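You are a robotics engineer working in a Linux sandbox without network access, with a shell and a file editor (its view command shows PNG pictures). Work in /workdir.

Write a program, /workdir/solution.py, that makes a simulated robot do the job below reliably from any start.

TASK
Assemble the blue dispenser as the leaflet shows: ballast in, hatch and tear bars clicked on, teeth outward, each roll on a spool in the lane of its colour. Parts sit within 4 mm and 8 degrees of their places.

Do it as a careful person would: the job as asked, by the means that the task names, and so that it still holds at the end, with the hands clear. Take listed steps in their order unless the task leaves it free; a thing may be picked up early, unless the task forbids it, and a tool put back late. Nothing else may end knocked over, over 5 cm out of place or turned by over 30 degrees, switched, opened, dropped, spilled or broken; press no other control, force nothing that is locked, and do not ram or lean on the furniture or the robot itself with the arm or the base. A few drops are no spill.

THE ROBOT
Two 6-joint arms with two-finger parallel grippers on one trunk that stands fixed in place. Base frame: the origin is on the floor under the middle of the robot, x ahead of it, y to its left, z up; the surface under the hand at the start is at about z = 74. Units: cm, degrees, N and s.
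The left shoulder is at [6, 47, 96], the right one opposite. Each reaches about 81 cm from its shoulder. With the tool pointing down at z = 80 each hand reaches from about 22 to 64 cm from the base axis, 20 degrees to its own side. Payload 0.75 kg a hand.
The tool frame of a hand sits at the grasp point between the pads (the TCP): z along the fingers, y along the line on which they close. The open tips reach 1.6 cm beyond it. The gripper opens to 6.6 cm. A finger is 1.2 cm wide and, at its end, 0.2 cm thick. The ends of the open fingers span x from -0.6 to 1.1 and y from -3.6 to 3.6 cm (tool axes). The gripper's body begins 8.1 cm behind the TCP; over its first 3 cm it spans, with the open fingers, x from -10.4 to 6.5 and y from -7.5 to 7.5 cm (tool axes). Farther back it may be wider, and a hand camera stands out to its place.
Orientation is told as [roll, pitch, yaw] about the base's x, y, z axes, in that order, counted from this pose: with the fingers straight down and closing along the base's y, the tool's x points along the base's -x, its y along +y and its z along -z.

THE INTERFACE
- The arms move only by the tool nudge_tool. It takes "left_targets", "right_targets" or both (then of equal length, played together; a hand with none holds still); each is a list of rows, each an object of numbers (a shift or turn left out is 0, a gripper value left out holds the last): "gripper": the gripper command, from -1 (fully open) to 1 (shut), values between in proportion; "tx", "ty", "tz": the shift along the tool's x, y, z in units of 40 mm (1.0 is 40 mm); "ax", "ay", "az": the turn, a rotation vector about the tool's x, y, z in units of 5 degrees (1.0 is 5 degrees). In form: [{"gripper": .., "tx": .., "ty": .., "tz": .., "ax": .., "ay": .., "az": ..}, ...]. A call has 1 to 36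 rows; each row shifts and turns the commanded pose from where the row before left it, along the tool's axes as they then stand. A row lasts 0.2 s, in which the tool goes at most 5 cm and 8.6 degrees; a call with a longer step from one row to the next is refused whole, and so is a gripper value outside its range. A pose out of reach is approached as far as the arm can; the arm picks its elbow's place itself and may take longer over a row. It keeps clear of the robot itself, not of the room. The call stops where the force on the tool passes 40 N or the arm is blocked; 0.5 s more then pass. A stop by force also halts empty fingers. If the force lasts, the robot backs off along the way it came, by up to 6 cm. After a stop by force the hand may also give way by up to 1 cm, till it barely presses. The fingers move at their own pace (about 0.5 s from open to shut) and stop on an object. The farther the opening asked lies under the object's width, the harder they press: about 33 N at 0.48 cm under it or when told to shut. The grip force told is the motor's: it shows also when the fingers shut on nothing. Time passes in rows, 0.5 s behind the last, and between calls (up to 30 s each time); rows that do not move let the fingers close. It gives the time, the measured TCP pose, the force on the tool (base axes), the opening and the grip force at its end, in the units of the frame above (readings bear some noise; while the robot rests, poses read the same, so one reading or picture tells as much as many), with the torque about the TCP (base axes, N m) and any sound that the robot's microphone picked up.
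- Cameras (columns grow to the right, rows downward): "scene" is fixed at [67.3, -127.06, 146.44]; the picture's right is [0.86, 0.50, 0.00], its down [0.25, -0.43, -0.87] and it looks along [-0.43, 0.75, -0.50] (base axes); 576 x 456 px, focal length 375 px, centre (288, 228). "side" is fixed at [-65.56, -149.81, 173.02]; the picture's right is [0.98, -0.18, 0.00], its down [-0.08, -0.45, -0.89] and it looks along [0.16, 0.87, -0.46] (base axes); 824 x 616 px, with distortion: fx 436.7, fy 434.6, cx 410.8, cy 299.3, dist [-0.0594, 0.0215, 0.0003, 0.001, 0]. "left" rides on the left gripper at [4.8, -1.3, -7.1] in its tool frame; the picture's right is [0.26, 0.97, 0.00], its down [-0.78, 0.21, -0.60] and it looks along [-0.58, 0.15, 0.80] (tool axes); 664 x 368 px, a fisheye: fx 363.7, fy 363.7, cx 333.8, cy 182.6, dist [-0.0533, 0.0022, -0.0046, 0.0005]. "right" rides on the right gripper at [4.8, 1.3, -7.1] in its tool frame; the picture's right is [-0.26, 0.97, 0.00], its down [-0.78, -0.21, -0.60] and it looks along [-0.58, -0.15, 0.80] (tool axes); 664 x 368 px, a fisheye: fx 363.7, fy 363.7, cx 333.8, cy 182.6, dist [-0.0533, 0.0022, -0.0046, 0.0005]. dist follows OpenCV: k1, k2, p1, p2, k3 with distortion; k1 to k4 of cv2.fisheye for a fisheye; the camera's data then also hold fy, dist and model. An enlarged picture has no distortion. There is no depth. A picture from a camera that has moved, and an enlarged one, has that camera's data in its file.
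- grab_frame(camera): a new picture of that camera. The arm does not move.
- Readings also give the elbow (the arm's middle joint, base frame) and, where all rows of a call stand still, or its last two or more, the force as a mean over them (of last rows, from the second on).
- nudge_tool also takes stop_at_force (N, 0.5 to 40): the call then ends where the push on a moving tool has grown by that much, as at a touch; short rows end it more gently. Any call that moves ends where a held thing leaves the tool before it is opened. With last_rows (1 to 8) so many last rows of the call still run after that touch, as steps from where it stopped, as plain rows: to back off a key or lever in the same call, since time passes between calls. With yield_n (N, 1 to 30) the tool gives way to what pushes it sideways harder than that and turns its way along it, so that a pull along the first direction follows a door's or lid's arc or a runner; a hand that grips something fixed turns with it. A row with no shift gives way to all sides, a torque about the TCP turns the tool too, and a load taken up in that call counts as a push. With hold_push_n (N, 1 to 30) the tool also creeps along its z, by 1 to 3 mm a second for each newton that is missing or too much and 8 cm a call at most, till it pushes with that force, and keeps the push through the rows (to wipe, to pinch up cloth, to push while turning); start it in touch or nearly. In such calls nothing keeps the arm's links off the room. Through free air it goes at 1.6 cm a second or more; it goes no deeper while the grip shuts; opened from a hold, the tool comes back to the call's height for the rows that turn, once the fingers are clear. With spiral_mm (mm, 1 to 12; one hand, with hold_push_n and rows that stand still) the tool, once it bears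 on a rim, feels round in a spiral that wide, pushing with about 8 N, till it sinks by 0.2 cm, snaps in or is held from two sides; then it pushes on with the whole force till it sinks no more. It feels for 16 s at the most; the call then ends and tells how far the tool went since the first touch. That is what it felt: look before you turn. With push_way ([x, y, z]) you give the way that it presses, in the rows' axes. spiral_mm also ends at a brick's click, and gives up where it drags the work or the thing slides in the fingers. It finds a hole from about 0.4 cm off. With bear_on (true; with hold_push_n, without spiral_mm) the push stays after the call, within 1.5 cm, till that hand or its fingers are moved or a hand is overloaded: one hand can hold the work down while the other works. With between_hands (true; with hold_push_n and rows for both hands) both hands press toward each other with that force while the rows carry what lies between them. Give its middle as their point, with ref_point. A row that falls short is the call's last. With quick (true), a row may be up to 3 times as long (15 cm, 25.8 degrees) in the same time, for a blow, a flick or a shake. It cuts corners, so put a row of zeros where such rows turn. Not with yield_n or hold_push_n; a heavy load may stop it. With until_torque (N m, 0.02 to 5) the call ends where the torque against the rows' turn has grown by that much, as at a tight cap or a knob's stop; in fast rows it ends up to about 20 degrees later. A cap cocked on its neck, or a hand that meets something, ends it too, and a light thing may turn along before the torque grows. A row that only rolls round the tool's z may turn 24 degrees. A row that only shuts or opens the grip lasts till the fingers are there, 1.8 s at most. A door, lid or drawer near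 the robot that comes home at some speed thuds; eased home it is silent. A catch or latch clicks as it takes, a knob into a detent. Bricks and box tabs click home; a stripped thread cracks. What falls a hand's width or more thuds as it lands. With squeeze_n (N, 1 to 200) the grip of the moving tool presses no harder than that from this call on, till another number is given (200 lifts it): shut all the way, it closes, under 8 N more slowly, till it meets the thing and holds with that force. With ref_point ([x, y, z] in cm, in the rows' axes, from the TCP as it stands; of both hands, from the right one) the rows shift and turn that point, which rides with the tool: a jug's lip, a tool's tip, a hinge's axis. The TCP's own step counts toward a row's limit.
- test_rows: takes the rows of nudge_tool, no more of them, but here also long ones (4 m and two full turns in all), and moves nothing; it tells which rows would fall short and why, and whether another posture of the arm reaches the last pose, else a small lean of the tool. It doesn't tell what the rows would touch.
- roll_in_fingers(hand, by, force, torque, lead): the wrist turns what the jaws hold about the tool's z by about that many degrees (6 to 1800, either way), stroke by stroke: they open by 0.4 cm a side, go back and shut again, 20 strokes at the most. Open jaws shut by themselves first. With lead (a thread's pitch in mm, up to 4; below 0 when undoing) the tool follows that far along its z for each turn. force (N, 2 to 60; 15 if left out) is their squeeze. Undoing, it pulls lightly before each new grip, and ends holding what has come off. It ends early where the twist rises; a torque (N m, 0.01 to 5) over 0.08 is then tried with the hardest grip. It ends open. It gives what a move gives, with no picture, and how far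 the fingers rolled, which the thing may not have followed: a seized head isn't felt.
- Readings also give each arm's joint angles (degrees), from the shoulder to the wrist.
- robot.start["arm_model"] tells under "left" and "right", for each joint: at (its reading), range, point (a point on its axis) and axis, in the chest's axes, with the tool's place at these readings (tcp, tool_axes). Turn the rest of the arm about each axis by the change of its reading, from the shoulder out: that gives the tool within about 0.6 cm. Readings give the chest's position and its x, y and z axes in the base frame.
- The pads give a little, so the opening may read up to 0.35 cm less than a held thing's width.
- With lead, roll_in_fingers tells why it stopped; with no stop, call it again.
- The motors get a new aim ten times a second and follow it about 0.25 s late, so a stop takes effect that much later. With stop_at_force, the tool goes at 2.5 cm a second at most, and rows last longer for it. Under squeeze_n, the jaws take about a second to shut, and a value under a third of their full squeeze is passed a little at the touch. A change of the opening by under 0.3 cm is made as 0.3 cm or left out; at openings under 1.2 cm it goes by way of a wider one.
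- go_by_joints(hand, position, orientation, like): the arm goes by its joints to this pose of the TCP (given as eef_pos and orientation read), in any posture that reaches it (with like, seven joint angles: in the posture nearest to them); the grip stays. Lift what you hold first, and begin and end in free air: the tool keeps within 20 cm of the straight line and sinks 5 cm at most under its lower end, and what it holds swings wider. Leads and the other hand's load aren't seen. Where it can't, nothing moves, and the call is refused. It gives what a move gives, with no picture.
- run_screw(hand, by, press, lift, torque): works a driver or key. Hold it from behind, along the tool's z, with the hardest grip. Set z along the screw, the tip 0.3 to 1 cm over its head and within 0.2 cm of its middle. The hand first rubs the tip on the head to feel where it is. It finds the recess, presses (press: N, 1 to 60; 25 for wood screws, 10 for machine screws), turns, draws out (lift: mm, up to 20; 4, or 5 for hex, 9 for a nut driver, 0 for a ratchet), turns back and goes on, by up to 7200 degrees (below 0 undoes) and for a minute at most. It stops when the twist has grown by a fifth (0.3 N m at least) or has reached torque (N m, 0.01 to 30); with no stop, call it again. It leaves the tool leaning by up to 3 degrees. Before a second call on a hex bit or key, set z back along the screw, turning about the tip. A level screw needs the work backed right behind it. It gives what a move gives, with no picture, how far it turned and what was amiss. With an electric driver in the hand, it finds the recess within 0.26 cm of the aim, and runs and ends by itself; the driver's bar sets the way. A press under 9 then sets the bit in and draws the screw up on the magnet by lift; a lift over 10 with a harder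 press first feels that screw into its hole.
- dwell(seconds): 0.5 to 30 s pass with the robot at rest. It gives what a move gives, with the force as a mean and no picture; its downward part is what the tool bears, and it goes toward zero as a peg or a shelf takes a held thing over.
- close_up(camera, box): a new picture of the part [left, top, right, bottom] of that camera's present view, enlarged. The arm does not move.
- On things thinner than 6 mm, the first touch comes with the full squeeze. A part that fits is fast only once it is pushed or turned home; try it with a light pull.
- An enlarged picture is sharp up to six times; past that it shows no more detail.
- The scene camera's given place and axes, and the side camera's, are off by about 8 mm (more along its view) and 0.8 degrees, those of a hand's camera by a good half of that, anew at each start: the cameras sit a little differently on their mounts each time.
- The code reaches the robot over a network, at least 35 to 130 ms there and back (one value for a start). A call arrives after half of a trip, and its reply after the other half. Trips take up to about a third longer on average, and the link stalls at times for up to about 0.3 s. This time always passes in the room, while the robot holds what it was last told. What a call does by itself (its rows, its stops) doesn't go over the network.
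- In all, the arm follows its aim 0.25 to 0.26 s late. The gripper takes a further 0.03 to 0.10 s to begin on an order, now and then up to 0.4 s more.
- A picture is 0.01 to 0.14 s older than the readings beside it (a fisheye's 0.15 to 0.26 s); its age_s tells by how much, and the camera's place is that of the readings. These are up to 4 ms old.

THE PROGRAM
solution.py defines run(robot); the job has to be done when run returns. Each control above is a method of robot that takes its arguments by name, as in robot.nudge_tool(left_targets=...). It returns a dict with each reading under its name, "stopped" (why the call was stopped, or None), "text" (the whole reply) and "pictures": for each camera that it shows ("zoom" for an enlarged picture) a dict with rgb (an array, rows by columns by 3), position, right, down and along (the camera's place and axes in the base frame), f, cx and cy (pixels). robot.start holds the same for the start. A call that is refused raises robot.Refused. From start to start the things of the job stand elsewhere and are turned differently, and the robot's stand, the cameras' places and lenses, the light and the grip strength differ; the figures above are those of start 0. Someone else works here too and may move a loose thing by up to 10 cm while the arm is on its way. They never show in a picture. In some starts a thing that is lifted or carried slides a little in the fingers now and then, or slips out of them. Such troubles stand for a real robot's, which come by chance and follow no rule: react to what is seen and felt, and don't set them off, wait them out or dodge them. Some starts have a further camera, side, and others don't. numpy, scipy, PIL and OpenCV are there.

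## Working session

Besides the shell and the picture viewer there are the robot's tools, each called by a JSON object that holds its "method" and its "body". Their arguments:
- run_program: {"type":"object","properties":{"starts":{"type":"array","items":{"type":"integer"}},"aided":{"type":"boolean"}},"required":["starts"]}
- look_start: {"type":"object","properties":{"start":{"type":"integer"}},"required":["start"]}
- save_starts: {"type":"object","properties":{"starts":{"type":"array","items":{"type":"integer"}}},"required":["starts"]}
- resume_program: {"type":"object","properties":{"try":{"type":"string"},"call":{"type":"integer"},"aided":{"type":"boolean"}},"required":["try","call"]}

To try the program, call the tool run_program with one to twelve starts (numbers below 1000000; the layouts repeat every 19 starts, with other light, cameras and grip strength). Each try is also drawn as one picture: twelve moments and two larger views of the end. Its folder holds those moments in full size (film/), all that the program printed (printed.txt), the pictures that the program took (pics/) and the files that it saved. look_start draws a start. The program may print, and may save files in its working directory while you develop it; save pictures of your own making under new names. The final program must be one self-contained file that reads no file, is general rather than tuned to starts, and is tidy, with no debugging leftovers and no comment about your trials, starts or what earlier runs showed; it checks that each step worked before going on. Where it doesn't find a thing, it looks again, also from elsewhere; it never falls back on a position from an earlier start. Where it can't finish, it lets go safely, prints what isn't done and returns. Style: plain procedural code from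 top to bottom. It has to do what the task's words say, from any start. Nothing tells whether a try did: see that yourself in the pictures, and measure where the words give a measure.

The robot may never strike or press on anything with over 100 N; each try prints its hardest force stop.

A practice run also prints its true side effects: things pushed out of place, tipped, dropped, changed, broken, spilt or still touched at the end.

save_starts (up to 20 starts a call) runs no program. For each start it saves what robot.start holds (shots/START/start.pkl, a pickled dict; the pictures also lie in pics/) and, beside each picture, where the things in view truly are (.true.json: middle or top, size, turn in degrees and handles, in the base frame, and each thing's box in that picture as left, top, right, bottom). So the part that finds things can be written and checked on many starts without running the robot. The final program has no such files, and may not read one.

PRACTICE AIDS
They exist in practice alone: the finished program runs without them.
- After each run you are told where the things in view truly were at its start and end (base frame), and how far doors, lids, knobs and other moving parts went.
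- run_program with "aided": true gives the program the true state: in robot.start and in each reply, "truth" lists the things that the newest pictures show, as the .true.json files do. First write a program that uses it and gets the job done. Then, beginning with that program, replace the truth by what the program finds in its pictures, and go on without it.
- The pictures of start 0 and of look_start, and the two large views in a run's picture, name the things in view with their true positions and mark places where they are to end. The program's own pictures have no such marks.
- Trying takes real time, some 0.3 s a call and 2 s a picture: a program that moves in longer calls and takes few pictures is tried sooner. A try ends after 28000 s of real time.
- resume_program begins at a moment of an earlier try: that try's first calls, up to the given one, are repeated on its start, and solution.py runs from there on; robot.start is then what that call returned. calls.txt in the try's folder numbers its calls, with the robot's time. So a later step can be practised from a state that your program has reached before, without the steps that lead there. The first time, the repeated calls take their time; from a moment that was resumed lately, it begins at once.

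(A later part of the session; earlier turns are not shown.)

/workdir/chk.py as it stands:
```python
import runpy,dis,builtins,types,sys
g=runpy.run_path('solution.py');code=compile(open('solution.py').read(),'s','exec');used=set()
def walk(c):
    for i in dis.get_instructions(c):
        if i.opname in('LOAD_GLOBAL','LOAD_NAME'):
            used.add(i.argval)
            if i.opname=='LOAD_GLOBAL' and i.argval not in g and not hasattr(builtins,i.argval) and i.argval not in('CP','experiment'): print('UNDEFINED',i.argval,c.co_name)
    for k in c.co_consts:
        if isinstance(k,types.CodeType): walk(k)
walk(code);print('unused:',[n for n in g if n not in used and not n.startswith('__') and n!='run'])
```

{"method": "run_program", "body": {"starts": [42,47,48,50,51,55,39,45,52,53,56,40], "aided": true}}

```text
start 42: the program ran to its end; ended at 224 s after 85 calls; force stops 0; side effects: lane ballast is still touched; picture: runs/030_start42/film.png
truly, at the start (base frame, cm): blue dispenser body middle [50.7, -0.3, 78.6], turned -99.0 degrees; axle spool middle [43.5, 17.7, 76.7], turned 80.0 degrees; cream stay tape roll middle [52.8, -31.3, 75.5], turned -24.0 degrees; axle spool middle [34.3, 9.2, 76.2], turned -98.0 degrees; purple stay tape roll middle [62.9, 26.4, 75.5], turned 176.0 degrees; axle spool middle [63.3, 14.4, 76.7], turned 80.0 degrees; red stay tape roll middle [40.7, 31.1, 75.5], turned -6.0 degrees; iron ballast weight middle [37.2, -29.5, 75.0], turned 133.0 degrees; steel tear bar middle [37.3, -18.9, 74.5], turned 110.0 degrees; steel tear bar middle [30.6, -17.7, 74.5], turned 82.0 degrees; steel tear bar middle [38.1, -12.2, 74.5], turned -110.0 degrees; black ballast hatch middle [65.5, -9.6, 74.9], turned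 79.0 degrees; spool board middle [53.4, 16.1, 74.6], turned -100.0 degrees
truly, at the end (base frame, cm): blue dispenser body middle [50.7, -0.3, 78.6], turned -99.0 degrees; axle spool middle [43.5, 17.7, 76.7], turned 80.0 degrees; cream stay tape roll middle [52.8, -31.3, 75.5], turned -24.0 degrees; axle spool middle [34.3, 9.2, 76.2], turned -98.0 degrees; purple stay tape roll middle [62.9, 26.4, 75.5], turned 176.0 degrees; axle spool middle [63.3, 14.4, 76.7], turned 80.0 degrees; red stay tape roll middle [40.7, 31.1, 75.5], turned -6.0 degrees; iron ballast weight middle [45.3, 0.6, 78.4], turned -99.0 degrees; steel tear bar middle [37.3, -18.9, 74.5], turned 110.0 degrees; steel tear bar middle [30.6, -17.7, 74.5], turned 82.0 degrees; steel tear bar middle [38.1, -12.2, 74.5], turned -110.0 degrees; black ballast hatch middle [65.5, -9.6, 74.9], turned 79.0 degrees; spool board middle [53.4, 16.1, 74.6], turned -100.0 degrees; dispenser leaflet middle [83.1, 0.1, 87.3], turned -99.0 degrees
  File "solution.py", line 1802, in sink   File "solution.py", line 2128, in g TypeError: <lambda>() takes 4 positional arguments but 5 were given
seated 0 calls 85 real 558

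start 47: the program ran to its end; ended at 192 s after 83 calls; force stops 0; side effects: lane ballast is still touched; picture: runs/030_start47/film.png
truly, at the start (base frame, cm): blue dispenser body middle [42.9, -0.1, 78.6], turned -83.0 degrees; axle spool middle [28.9, 14.5, 76.7], turned 93.0 degrees; cream stay tape roll middle [51.9, -40.3, 75.5], turned 179.0 degrees; axle spool middle [38.9, 15.1, 76.7], turned 93.0 degrees; purple stay tape roll middle [55.8, 32.3, 75.5], turned 149.0 degrees; axle spool middle [48.9, 15.7, 76.7], turned 93.0 degrees; red stay tape roll middle [29.7, 26.0, 75.5], turned -84.0 degrees; iron ballast weight middle [34.5, -32.2, 75.0], turned -164.0 degrees; steel tear bar middle [60.6, -16.8, 74.5], turned 140.0 degrees; steel tear bar middle [59.7, -7.8, 74.5], turned -27.0 degrees; steel tear bar middle [41.8, -23.7, 74.5], turned 71.0 degrees; black ballast hatch middle [48.6, -19.7, 74.9], turned 105.0 degrees; spool board middle [38.9, 15.1, 74.6], turned -87.0 degrees
truly, at the end (base frame, cm): blue dispenser body middle [42.9, -0.1, 78.6], turned -83.0 degrees; axle spool middle [28.9, 14.5, 76.7], turned 93.0 degrees; cream stay tape roll middle [51.9, -40.3, 75.5], turned 179.0 degrees; axle spool middle [38.9, 15.1, 76.7], turned 93.0 degrees; purple stay tape roll middle [55.8, 32.3, 75.5], turned 149.0 degrees; axle spool middle [48.9, 15.7, 76.7], turned 93.0 degrees; red stay tape roll middle [29.7, 26.0, 75.5], turned -84.0 degrees; iron ballast weight middle [37.7, -0.7, 78.2], turned -83.0 degrees; steel tear bar middle [60.6, -16.8, 74.5], turned 140.0 degrees; steel tear bar middle [59.7, -7.8, 74.5], turned -27.0 degrees; steel tear bar middle [41.8, -23.7, 74.5], turned 71.0 degrees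; black ballast hatch middle [48.6, -19.7, 74.9], turned 105.0 degrees; spool board middle [38.9, 15.1, 74.6], turned -87.0 degrees; dispenser leaflet middle [78.7, 10.3, 87.3], turned -83.0 degrees
  File "solution.py", line 1802, in sink   File "solution.py", line 2128, in g TypeError: <lambda>() takes 4 positional arguments but 5 were given
seated 0 calls 83 real 404

start 48: the program ran to its end; ended at 218 s after 82 calls; force stops 0; side effects: lane ballast is still touched; picture: runs/030_start48/film.png
truly, at the start (base frame, cm): blue dispenser body middle [53.5, 0.6, 78.6], turned 4.0 degrees; axle spool middle [32.9, 19.5, 76.7], turned 89.0 degrees; cream stay tape roll middle [54.7, -34.8, 75.5], turned -169.0 degrees; axle spool middle [31.4, 4.6, 76.2], turned 117.0 degrees; purple stay tape roll middle [50.8, 30.8, 75.5], turned -87.0 degrees; axle spool middle [52.9, 19.0, 76.7], turned 89.0 degrees; red stay tape roll middle [35.7, 34.2, 75.5], turned 121.0 degrees; iron ballast weight middle [35.1, -23.4, 75.0], turned -86.0 degrees; steel tear bar middle [45.9, -16.4, 74.5], turned 89.0 degrees; steel tear bar middle [33.8, -39.0, 74.5], turned -71.0 degrees; steel tear bar middle [27.8, -26.8, 74.5], turned -1.0 degrees; black ballast hatch middle [36.2, -12.9, 74.9], turned 9.0 degrees; spool board middle [42.9, 19.3, 74.6], turned -91.0 degrees
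truly, at the end (base frame, cm): blue dispenser body middle [53.5, 0.6, 78.6], turned 4.0 degrees; axle spool middle [32.9, 19.5, 76.7], turned 89.0 degrees; cream stay tape roll middle [54.7, -34.8, 75.5], turned -169.0 degrees; axle spool middle [31.4, 4.6, 76.2], turned 117.0 degrees; purple stay tape roll middle [50.8, 30.8, 75.5], turned -87.0 degrees; axle spool middle [52.9, 19.0, 76.7], turned 89.0 degrees; red stay tape roll middle [35.7, 34.2, 75.5], turned 121.0 degrees; iron ballast weight middle [53.8, -4.6, 78.4], turned -176.0 degrees; steel tear bar middle [45.9, -16.4, 74.5], turned 89.0 degrees; steel tear bar middle [33.8, -39.0, 74.5], turned -71.0 degrees; steel tear bar middle [27.8, -26.8, 74.5], turned -1.0 degrees; black ballast hatch middle [36.2, -12.9, 74.9], turned 9.0 degrees; dispenser leaflet middle [77.4, -3.5, 87.3], turned -96.0 degrees; spool board middle [42.9, 19.3, 74.6], turned -91.0 degrees
  File "solution.py", line 1802, in sink   File "solution.py", line 2128, in g TypeError: <lambda>() takes 4 positional arguments but 5 were given
seated 0 calls 82 real 413

start 50: the program ran to its end; ended at 200 s after 81 calls; force stops 0; side effects: lane ballast is still touched; picture: runs/030_start50/film.png
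truly, at the start (base frame, cm): blue dispenser body middle [49.9, -14.9, 78.6], turned -101.0 degrees; axle spool middle [38.1, 3.0, 76.7], turned 101.0 degrees; cream stay tape roll middle [64.9, -47.4, 75.5], turned -23.0 degrees; axle spool middle [34.8, -31.1, 76.2], turned -89.0 degrees; purple stay tape roll middle [66.3, 21.9, 75.5], turned 53.0 degrees; axle spool middle [57.7, 6.9, 76.7], turned 101.0 degrees; red stay tape roll middle [45.0, 19.4, 75.5], turned -7.0 degrees; iron ballast weight middle [50.1, -34.7, 75.0], turned -15.0 degrees; steel tear bar middle [47.4, -41.6, 74.5], turned -50.0 degrees; steel tear bar middle [32.2, -4.5, 74.5], turned 19.0 degrees; steel tear bar middle [33.9, -52.1, 74.5], turned -159.0 degrees; black ballast hatch middle [68.9, -19.0, 74.9], turned 71.0 degrees; spool board middle [47.9, 5.0, 74.6], turned -79.0 degrees
truly, at the end (base frame, cm): blue dispenser body middle [49.9, -14.9, 78.6], turned -101.0 degrees; axle spool middle [38.1, 3.0, 76.7], turned 101.0 degrees; cream stay tape roll middle [64.9, -47.4, 75.5], turned -23.0 degrees; axle spool middle [34.8, -31.1, 76.2], turned -89.0 degrees; purple stay tape roll middle [66.3, 21.9, 75.5], turned 53.0 degrees; axle spool middle [57.7, 6.9, 76.7], turned 101.0 degrees; red stay tape roll middle [45.0, 19.4, 75.5], turned -7.0 degrees; iron ballast weight middle [44.6, -13.9, 78.2], turned 80.0 degrees; steel tear bar middle [47.4, -41.6, 74.5], turned -50.0 degrees; steel tear bar middle [32.2, -4.5, 74.5], turned 19.0 degrees; steel tear bar middle [33.9, -52.1, 74.5], turned -159.0 degrees; black ballast hatch middle [68.9, -19.0, 74.9], turned 71.0 degrees; spool board middle [47.9, 5.0, 74.6], turned -79.0 degrees; dispenser leaflet middle [85.6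, -10.7, 87.3], turned -90.0 degrees
  File "solution.py", line 1802, in sink   File "solution.py", line 2128, in g TypeError: <lambda>() takes 4 positional arguments but 5 were given
seated 0 calls 81 real 529

start 51: the program ran to its end; ended at 208 s after 83 calls; force stops 0; side effects: lane ballast is still touched; picture: runs/030_start51/film.png
truly, at the start (base frame, cm): blue dispenser body middle [47.5, -0.7, 78.6], turned -11.0 degrees; axle spool middle [41.8, 18.0, 76.7], turned 83.0 degrees; cream stay tape roll middle [54.0, -32.4, 75.5], turned 77.0 degrees; axle spool middle [51.7, 16.7, 76.7], turned 83.0 degrees; purple stay tape roll middle [67.1, 29.1, 75.5], turned -161.0 degrees; axle spool middle [61.6, 15.4, 76.7], turned 83.0 degrees; red stay tape roll middle [50.1, 30.4, 75.5], turned -107.0 degrees; iron ballast weight middle [33.4, -6.4, 75.0], turned 76.0 degrees; steel tear bar middle [44.8, -35.9, 74.5], turned -97.0 degrees; steel tear bar middle [64.5, -34.7, 74.5], turned -51.0 degrees; steel tear bar middle [62.5, -42.5, 74.5], turned 93.0 degrees; black ballast hatch middle [39.1, -19.3, 74.9], turned -51.0 degrees; spool board middle [51.7, 16.7, 74.6], turned -97.0 degrees
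truly, at the end (base frame, cm): blue dispenser body middle [53.1, -6.0, 78.6], turned -12.0 degrees; axle spool middle [41.8, 18.0, 76.7], turned 83.0 degrees; cream stay tape roll middle [54.0, -32.4, 75.5], turned 77.0 degrees; axle spool middle [51.7, 16.7, 76.7], turned 83.0 degrees; purple stay tape roll middle [67.1, 29.1, 75.5], turned -161.0 degrees; axle spool middle [61.6, 15.4, 76.7], turned 83.0 degrees; red stay tape roll middle [50.1, 30.4, 75.5], turned -107.0 degrees; iron ballast weight middle [51.9, -11.3, 77.0], turned 168.0 degrees; steel tear bar middle [44.8, -35.9, 74.5], turned -97.0 degrees; steel tear bar middle [64.5, -34.7, 74.5], turned -51.0 degrees; steel tear bar middle [62.5, -42.5, 74.5], turned 93.0 degrees; black ballast hatch middle [39.1, -19.3, 74.9], turned -51.0 degrees; spool board middle [51.7, 16.7, 74.6], turned -97.0 degrees; dispenser leaflet middle [80.9, -5.8, 87.3], turned -110.0 degrees
  File "solution.py", line 1802, in sink   File "solution.py", line 2128, in g TypeError: <lambda>() takes 4 positional arguments but 5 were given
seated 0 calls 83 real 623

start 55: the program ran to its end; ended at 241 s after 101 calls; force stops 0; side effects: lane ballast is still touched; picture: runs/030_start55/film.png
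truly, at the start (base frame, cm): blue dispenser body middle [44.4, -8.2, 78.6], turned 67.0 degrees; axle spool middle [34.3, 14.1, 76.7], turned 90.0 degrees; cream stay tape roll middle [34.6, -39.5, 75.5], turned 87.0 degrees; axle spool middle [44.3, 14.2, 76.7], turned 90.0 degrees; purple stay tape roll middle [60.9, 27.6, 75.5], turned 112.0 degrees; axle spool middle [54.3, 14.2, 76.7], turned 90.0 degrees; red stay tape roll middle [42.3, 29.8, 75.5], turned -128.0 degrees; iron ballast weight middle [69.4, -28.8, 75.0], turned -36.0 degrees; steel tear bar middle [39.1, -25.7, 74.5], turned 39.0 degrees; steel tear bar middle [52.3, -33.3, 74.5], turned 162.0 degrees; steel tear bar middle [44.2, -39.8, 74.5], turned -169.0 degrees; black ballast hatch middle [63.8, 7.0, 74.9], turned -115.0 degrees; spool board middle [44.3, 14.2, 74.6], turned -90.0 degrees
truly, at the end (base frame, cm): blue dispenser body middle [44.4, -8.2, 78.6], turned 67.0 degrees; axle spool middle [34.3, 14.1, 76.7], turned 90.0 degrees; cream stay tape roll middle [34.6, -39.5, 75.5], turned 87.0 degrees; axle spool middle [44.3, 14.2, 76.7], turned 90.0 degrees; purple stay tape roll middle [60.9, 27.6, 75.5], turned 112.0 degrees; axle spool middle [54.3, 14.2, 76.7], turned 90.0 degrees; red stay tape roll middle [42.3, 29.8, 75.5], turned -128.0 degrees; iron ballast weight middle [49.2, -10.3, 78.2], turned -113.0 degrees; steel tear bar middle [39.1, -25.7, 74.5], turned 39.0 degrees; steel tear bar middle [52.3, -33.3, 74.5], turned 162.0 degrees; steel tear bar middle [44.2, -39.8, 74.5], turned -169.0 degrees; black ballast hatch middle [63.8, 7.0, 74.9], turned -115.0 degrees; spool board middle [44.3, 14.2, 74.6], turned -90.0 degrees; dispenser leaflet middle [83.0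, 4.1, 87.3], turned -102.0 degrees
  File "solution.py", line 1802, in sink   File "solution.py", line 2128, in g TypeError: <lambda>() takes 4 positional arguments but 5 were given
seated 0 calls 101 real 608

start 39: the program ran to its end; ended at 223 s after 90 calls; force stops 0; side effects: lane ballast is still touched; picture: runs/030_start39/film.png
truly, at the start (base frame, cm): blue dispenser body middle [52.6, -4.6, 78.6], turned -119.0 degrees; axle spool middle [32.7, 3.2, 76.2], turned -172.0 degrees; cream stay tape roll middle [49.4, -38.4, 75.5], turned -5.0 degrees; axle spool middle [55.6, 23.0, 76.2], turned 55.0 degrees; purple stay tape roll middle [71.2, 22.4, 75.5], turned 4.0 degrees; axle spool middle [59.0, 11.5, 76.7], turned 80.0 degrees; red stay tape roll middle [37.2, 28.4, 75.5], turned 44.0 degrees; iron ballast weight middle [53.0, -23.8, 75.0], turned 34.0 degrees; steel tear bar middle [27.2, -10.5, 74.5], turned 9.0 degrees; steel tear bar middle [60.3, -34.3, 74.5], turned -85.0 degrees; steel tear bar middle [41.0, -20.8, 74.5], turned -143.0 degrees; black ballast hatch middle [31.0, -38.7, 74.9], turned -51.0 degrees; spool board middle [49.1, 13.2, 74.6], turned -100.0 degrees
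truly, at the end (base frame, cm): blue dispenser body middle [52.6, -4.6, 78.6], turned -119.0 degrees; axle spool middle [32.7, 3.2, 76.2], turned -172.0 degrees; cream stay tape roll middle [49.4, -38.4, 75.5], turned -5.0 degrees; axle spool middle [55.6, 23.0, 76.2], turned 55.0 degrees; purple stay tape roll middle [71.2, 22.4, 75.5], turned 4.0 degrees; axle spool middle [59.0, 11.5, 76.7], turned 80.0 degrees; red stay tape roll middle [37.2, 28.4, 75.5], turned 44.0 degrees; iron ballast weight middle [47.9, -2.1, 78.1], turned 61.0 degrees; steel tear bar middle [27.2, -10.5, 74.5], turned 9.0 degrees; steel tear bar middle [60.3, -34.3, 74.5], turned -85.0 degrees; steel tear bar middle [41.0, -20.8, 74.5], turned -143.0 degrees; black ballast hatch middle [31.0, -38.7, 74.9], turned -51.0 degrees; spool board middle [49.1, 13.2, 74.6], turned -100.0 degrees; dispenser leaflet middle [78.3, -16.8, 87.3], turned -99.0 degrees
  File "solution.py", line 1802, in sink   File "solution.py", line 2128, in g TypeError: <lambda>() takes 4 positional arguments but 5 were given
seated 0 calls 90 real 543

start 45: the program ran to its end; ended at 271 s after 104 calls; force stops 0; side effects: lane ballast is still touched; picture: runs/030_start45/film.png
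truly, at the start (base frame, cm): blue dispenser body middle [53.1, 4.9, 78.6], turned -88.0 degrees; axle spool middle [34.7, -3.5, 76.2], turned -179.0 degrees; cream stay tape roll middle [62.8, -37.0, 75.5], turned -34.0 degrees; axle spool middle [41.9, 20.3, 76.7], turned 98.0 degrees; purple stay tape roll middle [56.8, 33.8, 75.5], turned -177.0 degrees; axle spool middle [51.8, 21.6, 76.7], turned 98.0 degrees; red stay tape roll middle [37.7, 34.3, 75.5], turned -28.0 degrees; iron ballast weight middle [44.5, -20.4, 75.0], turned 99.0 degrees; steel tear bar middle [53.9, -10.8, 74.5], turned 103.0 degrees; steel tear bar middle [48.0, -8.8, 74.5], turned -142.0 degrees; steel tear bar middle [31.6, -15.2, 74.5], turned 72.0 degrees; black ballast hatch middle [55.9, -18.4, 74.9], turned -149.0 degrees; spool board middle [41.9, 20.3, 74.6], turned -82.0 degrees
truly, at the end (base frame, cm): blue dispenser body middle [53.1, 4.9, 78.6], turned -88.0 degrees; axle spool middle [34.7, -3.5, 76.2], turned -179.0 degrees; cream stay tape roll middle [62.8, -37.0, 75.5], turned -34.0 degrees; axle spool middle [41.9, 20.3, 76.7], turned 98.0 degrees; purple stay tape roll middle [56.8, 33.8, 75.5], turned -177.0 degrees; axle spool middle [51.8, 21.6, 76.7], turned 98.0 degrees; red stay tape roll middle [37.7, 34.3, 75.5], turned -28.0 degrees; iron ballast weight middle [47.8, 4.7, 78.2], turned -89.0 degrees; steel tear bar middle [53.9, -10.8, 74.5], turned 103.0 degrees; steel tear bar middle [48.0, -8.8, 74.5], turned -142.0 degrees; steel tear bar middle [31.6, -15.2, 74.5], turned 72.0 degrees; black ballast hatch middle [55.9, -18.4, 74.9], turned -149.0 degrees; spool board middle [41.9, 20.3, 74.6], turned -82.0 degrees; long partition middle [40.3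, -58.7, 76.8], turned -88.0 degrees; dispenser leaflet middle [80.2, 0.7, 87.3], turned -80.0 degrees; long partition middle [44.8, -58.5, 76.8], turned -88.0 degrees
  File "solution.py", line 1802, in sink   File "solution.py", line 2128, in g TypeError: <lambda>() takes 4 positional arguments but 5 were given
seated 0 calls 104 real 646

start 52: the program ran to its end; ended at 265 s after 111 calls; force stops 0; side effects: lane ballast is still touched; picture: runs/030_start52/film.png
truly, at the start (base frame, cm): blue dispenser body middle [52.4, 7.1, 78.6], turned -66.0 degrees; axle spool middle [37.8, 24.9, 76.7], turned 91.0 degrees; cream stay tape roll middle [51.9, -26.5, 75.5], turned -59.0 degrees; axle spool middle [47.8, 25.2, 76.7], turned 91.0 degrees; purple stay tape roll middle [41.7, 37.8, 75.5], turned -85.0 degrees; axle spool middle [57.8, 25.4, 76.7], turned 91.0 degrees; red stay tape roll middle [26.8, 36.9, 75.5], turned -139.0 degrees; iron ballast weight middle [38.4, -13.5, 75.0], turned -157.0 degrees; steel tear bar middle [35.9, 1.3, 74.5], turned -79.0 degrees; steel tear bar middle [65.2, -21.7, 74.5], turned -164.0 degrees; steel tear bar middle [35.0, -21.0, 74.5], turned 13.0 degrees; black ballast hatch middle [28.1, 6.8, 74.9], turned -75.0 degrees; spool board middle [47.8, 25.2, 74.6], turned -89.0 degrees
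truly, at the end (base frame, cm): blue dispenser body middle [52.4, 7.1, 78.6], turned -66.0 degrees; axle spool middle [37.8, 24.9, 76.7], turned 91.0 degrees; cream stay tape roll middle [51.9, -26.5, 75.5], turned -59.0 degrees; axle spool middle [47.8, 25.2, 76.7], turned 91.0 degrees; purple stay tape roll middle [41.7, 37.8, 75.5], turned -85.0 degrees; axle spool middle [57.8, 25.4, 76.7], turned 91.0 degrees; red stay tape roll middle [26.8, 36.9, 75.5], turned -139.0 degrees; iron ballast weight middle [47.6, 4.8, 78.6], turned -66.0 degrees; steel tear bar middle [35.9, 1.3, 74.5], turned -79.0 degrees; steel tear bar middle [65.2, -21.7, 74.5], turned -164.0 degrees; steel tear bar middle [35.0, -21.0, 74.5], turned 13.0 degrees; black ballast hatch middle [28.1, 6.8, 74.9], turned -75.0 degrees; spool board middle [47.8, 25.2, 74.6], turned -89.0 degrees; long partition middle [42.8, -52.0, 76.8], turned -83.0 degrees; long partition middle [47.3, -51.5, 76.8], turned -83.0 degrees; dispenser leaflet middle [77.8, 19.0, 87.3], turned -90.0 degrees
  File "solution.py", line 1802, in sink   File "solution.py", line 2128, in g TypeError: <lambda>() takes 4 positional arguments but 5 were given
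seated 0 calls 111 real 620

start 53: the program ran to its end; ended at 204 s after 84 calls; force stops 0; side effects: lane ballast is still touched; picture: runs/030_start53/film.png
truly, at the start (base frame, cm): blue dispenser body middle [42.1, -10.0, 78.6], turned 176.0 degrees; axle spool middle [52.0, 20.3, 76.2], turned 5.0 degrees; cream stay tape roll middle [65.8, -39.2, 75.5], turned 20.0 degrees; axle spool middle [49.2, 6.3, 76.7], turned 89.0 degrees; purple stay tape roll middle [67.3, 23.3, 75.5], turned 44.0 degrees; axle spool middle [59.2, 6.0, 76.7], turned 89.0 degrees; red stay tape roll middle [37.9, 21.9, 75.5], turned 18.0 degrees; iron ballast weight middle [48.5, -53.4, 75.0], turned 86.0 degrees; steel tear bar middle [52.4, -30.5, 74.5], turned -133.0 degrees; steel tear bar middle [35.1, -25.6, 74.5], turned 142.0 degrees; steel tear bar middle [43.5, -44.4, 74.5], turned 175.0 degrees; black ballast hatch middle [58.8, -11.3, 74.9], turned -25.0 degrees; spool board middle [49.2, 6.3, 74.6], turned -91.0 degrees
truly, at the end (base frame, cm): blue dispenser body middle [42.1, -10.0, 78.6], turned 176.0 degrees; axle spool middle [52.0, 20.3, 76.2], turned 5.0 degrees; cream stay tape roll middle [65.8, -39.2, 75.5], turned 20.0 degrees; axle spool middle [49.2, 6.3, 76.7], turned 89.0 degrees; purple stay tape roll middle [67.3, 23.3, 75.5], turned 44.0 degrees; axle spool middle [59.2, 6.0, 76.7], turned 89.0 degrees; red stay tape roll middle [37.9, 21.9, 75.5], turned 18.0 degrees; iron ballast weight middle [42.5, -4.6, 78.3], turned -4.0 degrees; steel tear bar middle [52.4, -30.5, 74.5], turned -133.0 degrees; steel tear bar middle [35.1, -25.6, 74.5], turned 142.0 degrees; steel tear bar middle [43.5, -44.4, 74.5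], turned 175.0 degrees; black ballast hatch middle [58.8, -11.3, 74.9], turned -25.0 degrees; spool board middle [49.2, 6.3, 74.6], turned -91.0 degrees; dispenser leaflet middle [82.7, -8.5, 87.3], turned -84.0 degrees
  File "solution.py", line 1802, in sink   File "solution.py", line 2128, in g TypeError: <lambda>() takes 4 positional arguments but 5 were given
seated 0 calls 84 real 410

start 56: the program ran to its end; ended at 205 s after 94 calls; force stops 0; side effects: lane ballast is still touched; picture: runs/030_start56/film.png
truly, at the start (base frame, cm): blue dispenser body middle [41.9, 2.3, 78.6], turned -99.0 degrees; axle spool middle [36.4, 20.0, 76.7], turned 87.0 degrees; cream stay tape roll middle [54.5, -30.5, 75.5], turned -63.0 degrees; axle spool middle [46.4, 19.5, 76.7], turned 87.0 degrees; purple stay tape roll middle [62.3, 33.4, 75.5], turned -39.0 degrees; axle spool middle [56.4, 19.0, 76.7], turned 87.0 degrees; red stay tape roll middle [34.2, 33.2, 75.5], turned -58.0 degrees; iron ballast weight middle [26.4, -22.9, 75.0], turned -70.0 degrees; steel tear bar middle [29.8, -11.9, 74.5], turned 96.0 degrees; steel tear bar middle [33.8, -38.1, 74.5], turned 82.0 degrees; steel tear bar middle [35.4, -26.8, 74.5], turned 106.0 degrees; black ballast hatch middle [56.4, -15.8, 74.9], turned -148.0 degrees; spool board middle [46.4, 19.5, 74.6], turned -93.0 degrees; dispenser leaflet middle [73.7, -0.5, 87.3], turned -90.0 degrees
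truly, at the end (base frame, cm): blue dispenser body middle [41.9, 2.3, 78.6], turned -99.0 degrees; axle spool middle [36.4, 20.0, 76.7], turned 87.0 degrees; cream stay tape roll middle [54.5, -30.5, 75.5], turned -63.0 degrees; axle spool middle [46.4, 19.5, 76.7], turned 87.0 degrees; purple stay tape roll middle [62.3, 33.4, 75.5], turned -39.0 degrees; axle spool middle [56.4, 19.0, 76.7], turned 87.0 degrees; red stay tape roll middle [34.2, 33.2, 75.5], turned -58.0 degrees; iron ballast weight middle [36.6, 3.0, 78.2], turned -99.0 degrees; steel tear bar middle [29.8, -11.9, 74.5], turned 96.0 degrees; steel tear bar middle [33.8, -38.1, 74.5], turned 82.0 degrees; steel tear bar middle [35.4, -26.8, 74.5], turned 106.0 degrees; black ballast hatch middle [56.4, -15.8, 74.9], turned -148.0 degrees; spool board middle [46.4, 19.5, 74.6], turned -93.0 degrees; dispenser leaflet middle [73.7, -0.5, 87.3], turned -90.0 degrees
  File "solution.py", line 1802, in sink   File "solution.py", line 2128, in g TypeError: <lambda>() takes 4 positional arguments but 5 were given
seated 0 calls 94 real 542

start 40: the program ran to its end; ended at 220 s after 89 calls; force stops 0; side effects: lane ballast is still touched; picture: runs/030_start40/film.png
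truly, at the start (base frame, cm): blue dispenser body middle [50.1, -2.2, 78.6], turned -97.0 degrees; axle spool middle [45.2, 15.3, 76.7], turned 89.0 degrees; cream stay tape roll middle [73.4, -35.3, 75.5], turned -127.0 degrees; axle spool middle [55.2, 15.0, 76.7], turned 89.0 degrees; purple stay tape roll middle [56.6, 27.5, 75.5], turned 81.0 degrees; axle spool middle [65.2, 14.8, 76.7], turned 89.0 degrees; red stay tape roll middle [40.2, 29.2, 75.5], turned 120.0 degrees; iron ballast weight middle [59.1, -20.6, 75.0], turned -99.0 degrees; steel tear bar middle [50.2, -18.9, 74.5], turned 128.0 degrees; steel tear bar middle [52.0, -31.3, 74.5], turned 127.0 degrees; steel tear bar middle [48.1, -43.7, 74.5], turned 169.0 degrees; black ballast hatch middle [41.0, -22.1, 74.9], turned 101.0 degrees; spool board middle [55.2, 15.0, 74.6], turned -91.0 degrees
truly, at the end (base frame, cm): blue dispenser body middle [50.1, -2.2, 78.6], turned -97.0 degrees; axle spool middle [45.2, 15.3, 76.7], turned 89.0 degrees; cream stay tape roll middle [73.4, -35.3, 75.5], turned -127.0 degrees; axle spool middle [55.2, 15.0, 76.7], turned 89.0 degrees; purple stay tape roll middle [56.6, 27.5, 75.5], turned 81.0 degrees; axle spool middle [65.2, 14.8, 76.7], turned 89.0 degrees; red stay tape roll middle [40.2, 29.2, 75.5], turned 120.0 degrees; iron ballast weight middle [44.8, -1.5, 78.6], turned -97.0 degrees; steel tear bar middle [50.2, -18.9, 74.5], turned 128.0 degrees; steel tear bar middle [52.0, -31.3, 74.5], turned 127.0 degrees; steel tear bar middle [48.1, -43.7, 74.5], turned 169.0 degrees; black ballast hatch middle [41.0, -22.1, 74.9], turned 101.0 degrees; spool board middle [55.2, 15.0, 74.6], turned -91.0 degrees; dispenser leaflet middle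 [87.4, -4.6, 87.3], turned -93.0 degrees
  File "solution.py", line 1802, in sink   File "solution.py", line 2128, in g TypeError: <lambda>() takes 4 positional arguments but 5 were given
seated 0 calls 89 real 495
```

```bash
cd /workdir && cat build.sh && cat x.py && grep -n "traced(" dev.py && wc -l src/*.py dev.py
```

```text
#!/bin/bash
# build.sh files... : sources + dev harness + experiment
cd /workdir; cat src/[a-z]_*.py "$@" > solution.py; python3 chk.py

STOP_AT_RECOVER = 4
50:def traced(name, before=True, after=None):
62:for name in ('take', 'put_down', 'pass_over', 'line_up', 'peek', 'poke', 'push_home', 'let_go', 'confirm', 'slip_on', 'stand_spool', 'enter_lane', 'find_body', 'learn_arms', 'take_survey', 'recover', 'make_room', 'set_aside', 'move_away', 'press_home', 'over_spool'): traced(name)
63:traced('settle', False, lambda r, *a: '%.2f' % r)
64:traced('seize', False, lambda r, t, h, *a: '%.2f' % ARM[h]['opening'])
68:traced('peek', False, _peek)
71:traced('see_seat', False, _seat)
72:traced('press', False, lambda r, h, f, n: '%g/%d %s F %s' % (f, n, rel(ARM[h]['holds']) if ARM[h]['holds'] else '', STATE['robot'].reply[h + '_contact_force']))
84:traced('wiggle', False, lambda r, h, f: rel(ARM[h]['holds']))
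85:traced('dip', False, lambda r, t, p, h: '%.2f: %s' % (h, rel(t)))
86:traced('take_stock', False, lambda r, *a: ' '.join('%s[%.0f,%.0f]' % (t['kind'], *where(t)[:2, 3]) for t in STATE['things']))
87:traced('inspect', True, lambda r, *a: '%s %s -> %s' % (a[0], a[1], [(t['kind'], to_six(t['T']).round(1), t.get('fallen')) for t in STATE['things'][-1:] if t['kind'] == a[0]]))
88:traced('plan', False, lambda r, *a: brief(r))
   304 src/a_core.py
   340 src/b_edges.py
   157 src/c_room.py
   153 src/d_calib.py
    89 src/e_look.py
   264 src/f_survey.py
   267 src/g_plan.py
   277 src/h_handle.py
   218 src/i_job.py
   122 dev.py
  2191 total
```

```bash
cd /workdir && cat dev.py
```

```text
# ================= development harness
import pickle, time, traceback
np.set_printoptions(precision=2, suppress=True, linewidth=200)
LOG = []; SPENT = {}; T0 = time.time(); TAG = ['']
class Spy:
    def __init__(s, robot): s.r = robot; s.start = robot.start; s.Refused = robot.Refused; s.n = 0; s.reply = robot.start
    def __getattr__(s, name):
        def call(**kw):
            t0 = time.time(); r = getattr(s.r, name)(**kw); s.n += 1; SPENT[name] = SPENT.get(name, 0) + np.array([1, time.time() - t0])
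            if name not in ('grab_frame', 'close_up'):
                s.reply = r
                LOG.append(dict(kind=name, n=s.n, kw=kw, r={k: v for k, v in r.items() if k != 'pictures'}, arm={h: dict(command=np.copy(ARM[h]['command']), side=np.copy(ARM[h]['side']), q=backward(h, read_pose(r, h))) for h in HANDS}))
                extra = [l for l in r['text'].split('\n') if not l.startswith(('clock', 'left_', 'right_', 'chest', 'left joints', 'right joints', 'stops so far'))]
                if extra or r['stopped']: say('   >>', r['stopped'] or '', ' | '.join(extra)[:300])
            if r.get('truth'): STATE['truth'] = r['truth']
            return r
        return call
LINES = []
def say(*a): LINES.append('%4d ' % STATE['robot'].n + ' '.join(str(x) for x in a))
_prepared = prepared
def prepared(hand, picture):
    p = _prepared(hand, picture)
    q = {k: v for k, v in p.items() if k not in ('smooth', 'maps', 'rgb')}
    q['png'] = cv2.imencode('.jpg', p['rgb'], [cv2.IMWRITE_JPEG_QUALITY, 97, cv2.IMWRITE_JPEG_SAMPLING_FACTOR, cv2.IMWRITE_JPEG_SAMPLING_FACTOR_444])[1]
    LOG.append(dict(kind='pic', n=STATE['robot'].n, pic=q, tool=tool(hand), tag=TAG[-1], truth=STATE.get('truth'), opening=ARM[hand]['opening'], other=tool(OTHER[hand]),
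                    things=[(t['kind'], where(t), t.get('hand')) for t in STATE['things']]))
    return p
def savelog():
    pickle.dump(LOG, open('log.pkl', 'wb')); open('trace.txt', 'w').write('\n'.join(LINES) + '\n')
def checkpoint():
    pickle.dump((ARM, {k: v for k, v in STATE.items() if k not in ('robot', 'reply')}, STATE['robot'].n), open('cp_%04d.pkl' % STATE['robot'].n, 'wb'))
    say('CHECKPOINT')
_refine = refine
def refine(kind, T0, picture, spread, frame=None):
    q, T = _refine(kind, T0, picture, spread, frame)
    if picture.get('model') != 'fisheye' and TAG[-1].split(' ')[0] not in ('recover',):
        e = next(e for e in LOG[::-1] if e['kind'] == 'pic'); e.setdefault('fits', []).append((kind, T)); e.setdefault('priors', []).append((kind, T0, q))
        F = pose(T0[:3, 3]) if frame is None else frame
        if not TAG[-1].startswith('inspect'): say('     fit %-7s q=%.2f' % (kind, q), to_six(inv(F) @ T @ inv(T0) @ F))
    return q, T
def brief(x):
    if isinstance(x, dict) and 'kind' in x: return x['kind']
    if isinstance(x, dict) and 'G' in x: return 'w%.1f/t%.0f%s' % (x['width'], np.degrees(np.arccos(min(1, abs(x['G'][2, 2])))), '!' * x['rough'])
    if isinstance(x, np.ndarray) and x.shape == (4, 4): return str(x[:3, 3].round(1))
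    if isinstance(x, tuple): return '(' + ' '.join(brief(y) for y in x) + ')'
    if isinstance(x, (float, np.floating)): return '%.2f' % x
    if isinstance(x, (str, int, bool, np.bool_, np.integer)) or x is None: return str(x)
    return '.'
def traced(name, before=True, after=None):
    f = globals()[name]
    def g(*a, **k):
        if before: say(name, *map(brief, a)); TAG.append(name + ' ' + ' '.join(brief(x) for x in a[:1] if isinstance(x, dict)))
        n = STATE['robot'].n
        try: r = f(*a, **k)
        except Trouble as t: say('  !!', name, t); raise
        finally:
            if before: TAG.pop()
        if after: say('    ', name, after(r, *a), '(%d calls)' % (STATE['robot'].n - n))
        return r
    globals()[name] = g
for name in ('take', 'put_down', 'pass_over', 'line_up', 'peek', 'poke', 'push_home', 'let_go', 'confirm', 'slip_on', 'stand_spool', 'enter_lane', 'find_body', 'learn_arms', 'take_survey', 'recover', 'make_room', 'set_aside', 'move_away', 'press_home', 'over_spool'): traced(name)
traced('settle', False, lambda r, *a: '%.2f' % r)
traced('seize', False, lambda r, t, h, *a: '%.2f' % ARM[h]['opening'])
PLACE = [np.eye(4)]
def _seat(r, hand, thing, base, seat): PLACE[:] = r[1], r[1] @ inv(seat), seat; return rel(thing)
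def _peek(r, thing, base, seat, h): PLACE[:] = r, r @ inv(seat), seat; return rel(thing)
traced('peek', False, _peek)
def rel(thing):
    B = (PLACE[0] if thing['kind'] == 'roll' else known('body')[0]['T'])[:3, :3]; return '%s ang %.1f' % (B.T @ (where(thing) - PLACE[0])[:3, 3], miss(thing, PLACE[0])[2])
traced('see_seat', False, _seat)
traced('press', False, lambda r, h, f, n: '%g/%d %s F %s' % (f, n, rel(ARM[h]['holds']) if ARM[h]['holds'] else '', STATE['robot'].reply[h + '_contact_force']))
def spy_look(h):
    t = ARM[h]['holds']
    if not globals().get('CLICK_PICS') or t['kind'] != 'bar': return ''
    b = known('body')[0]; P = close_view(h, np.vstack([outline(t), where(t)[:3, 3] + box(-4, 4, -4, 4, -1, 1)]))
    q1, T = _refine('bar', where(t), among_others(P, t), 2 * IN_HAND, tool(h) @ pose(TIP)); q2, B = _refine('body', PLACE[1], among_others(P, b), ON_TOP)
    LOG[-1].update(fits=[('bar', T), ('body', B)], priors=[('bar', T, q1), ('body', B, q2)]); six = to_six(inv(B @ PLACE[2]) @ T)
    return 'SEEN %s slid %s q %.2f %.2f' % (six, to_six(inv(where(t)) @ T)[1:4], q1, q2)
_bear = bear_down
def bear_down(h, f):
    if f == 20: say('   before', spy_look(h))
    _bear(h, f); F = STATE['robot'].reply[h + '_contact_force']; say('    bear_down', f, rel(ARM[h]['holds']) if ARM[h]['holds'] else '', 'F', F, spy_look(h) if f == 20 or f > 20 and not STATE['snapped'] else '')
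traced('wiggle', False, lambda r, h, f: rel(ARM[h]['holds']))
traced('dip', False, lambda r, t, p, h: '%.2f: %s' % (h, rel(t)))
traced('take_stock', False, lambda r, *a: ' '.join('%s[%.0f,%.0f]' % (t['kind'], *where(t)[:2, 3]) for t in STATE['things']))
traced('inspect', True, lambda r, *a: '%s %s -> %s' % (a[0], a[1], [(t['kind'], to_six(t['T']).round(1), t.get('fallen')) for t in STATE['things'][-1:] if t['kind'] == a[0]]))
traced('plan', False, lambda r, *a: brief(r))
_grip = grip
def grip(hand, opening, **k):
    kind = TAG[-1].split(' ')[-1]
    if opening or kind not in ('roll', 'reel') or not globals().get('SQUASH_PICS'): return _grip(hand, opening, **k)
    t = min(known(kind), key=lambda t: norm(where(t)[:3, 3] - tool(hand)[:3, 3])); TAG.append('squash ' + TAG[-1])
    close_view(hand, outline(t)); r = _grip(hand, opening, **k); close_view(hand, outline(t)); TAG.pop()
    return r
_attempt = attempt
def attempt(step, arguments):
    checkpoint(); say('=====', step.__name__, 'real %.0f clock %s' % (time.time() - T0, STATE['robot'].reply['clock'])); return _attempt(step, arguments)
_recover = recover
def recover():
    checkpoint()
    if globals().get('STOP_AT_RECOVER', 99) <= STATE.setdefault('recovers', 0): raise RuntimeError('too many recoveries')
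    STATE['recovers'] += 1
    return _recover()
def restore(robot):
    import base64, zlib
    arm, state, n = pickle.loads(zlib.decompress(base64.b64decode(CP)))
    ARM.update(arm); STATE.update(snapped=False, tabletop=np.zeros(GRID, bool)); STATE.update(state); STATE['robot'] = Spy(robot); STATE['robot'].n = n; take_readings(robot.start)
_run = run
def run(robot):
    try:
        if 'CP' in globals():
            restore(robot)
            if 'experiment' in globals(): return experiment()
            if len(STATE['things']) == 1: take_stock(take_survey(whole_table()))
            for _ in range(globals().get('COUNT', 8)):
                if steps_left(): attempt(*steps_left()[0][1:])
        else: _run(Spy(robot))
    except Exception:
        tb = traceback.format_exc(); say(tb); print(*[l for l in tb.split('\n') if 'File' in l][-2:], tb.split('\n')[-2])
    finally:
        say('END real %.0f cpu %.0f' % (time.time() - T0, time.process_time()), SPENT); savelog(); print('seated', sum('seat' in t for t in STATE['things']), 'calls', STATE['robot'].n, 'real %.0f' % (time.time() - T0))
```

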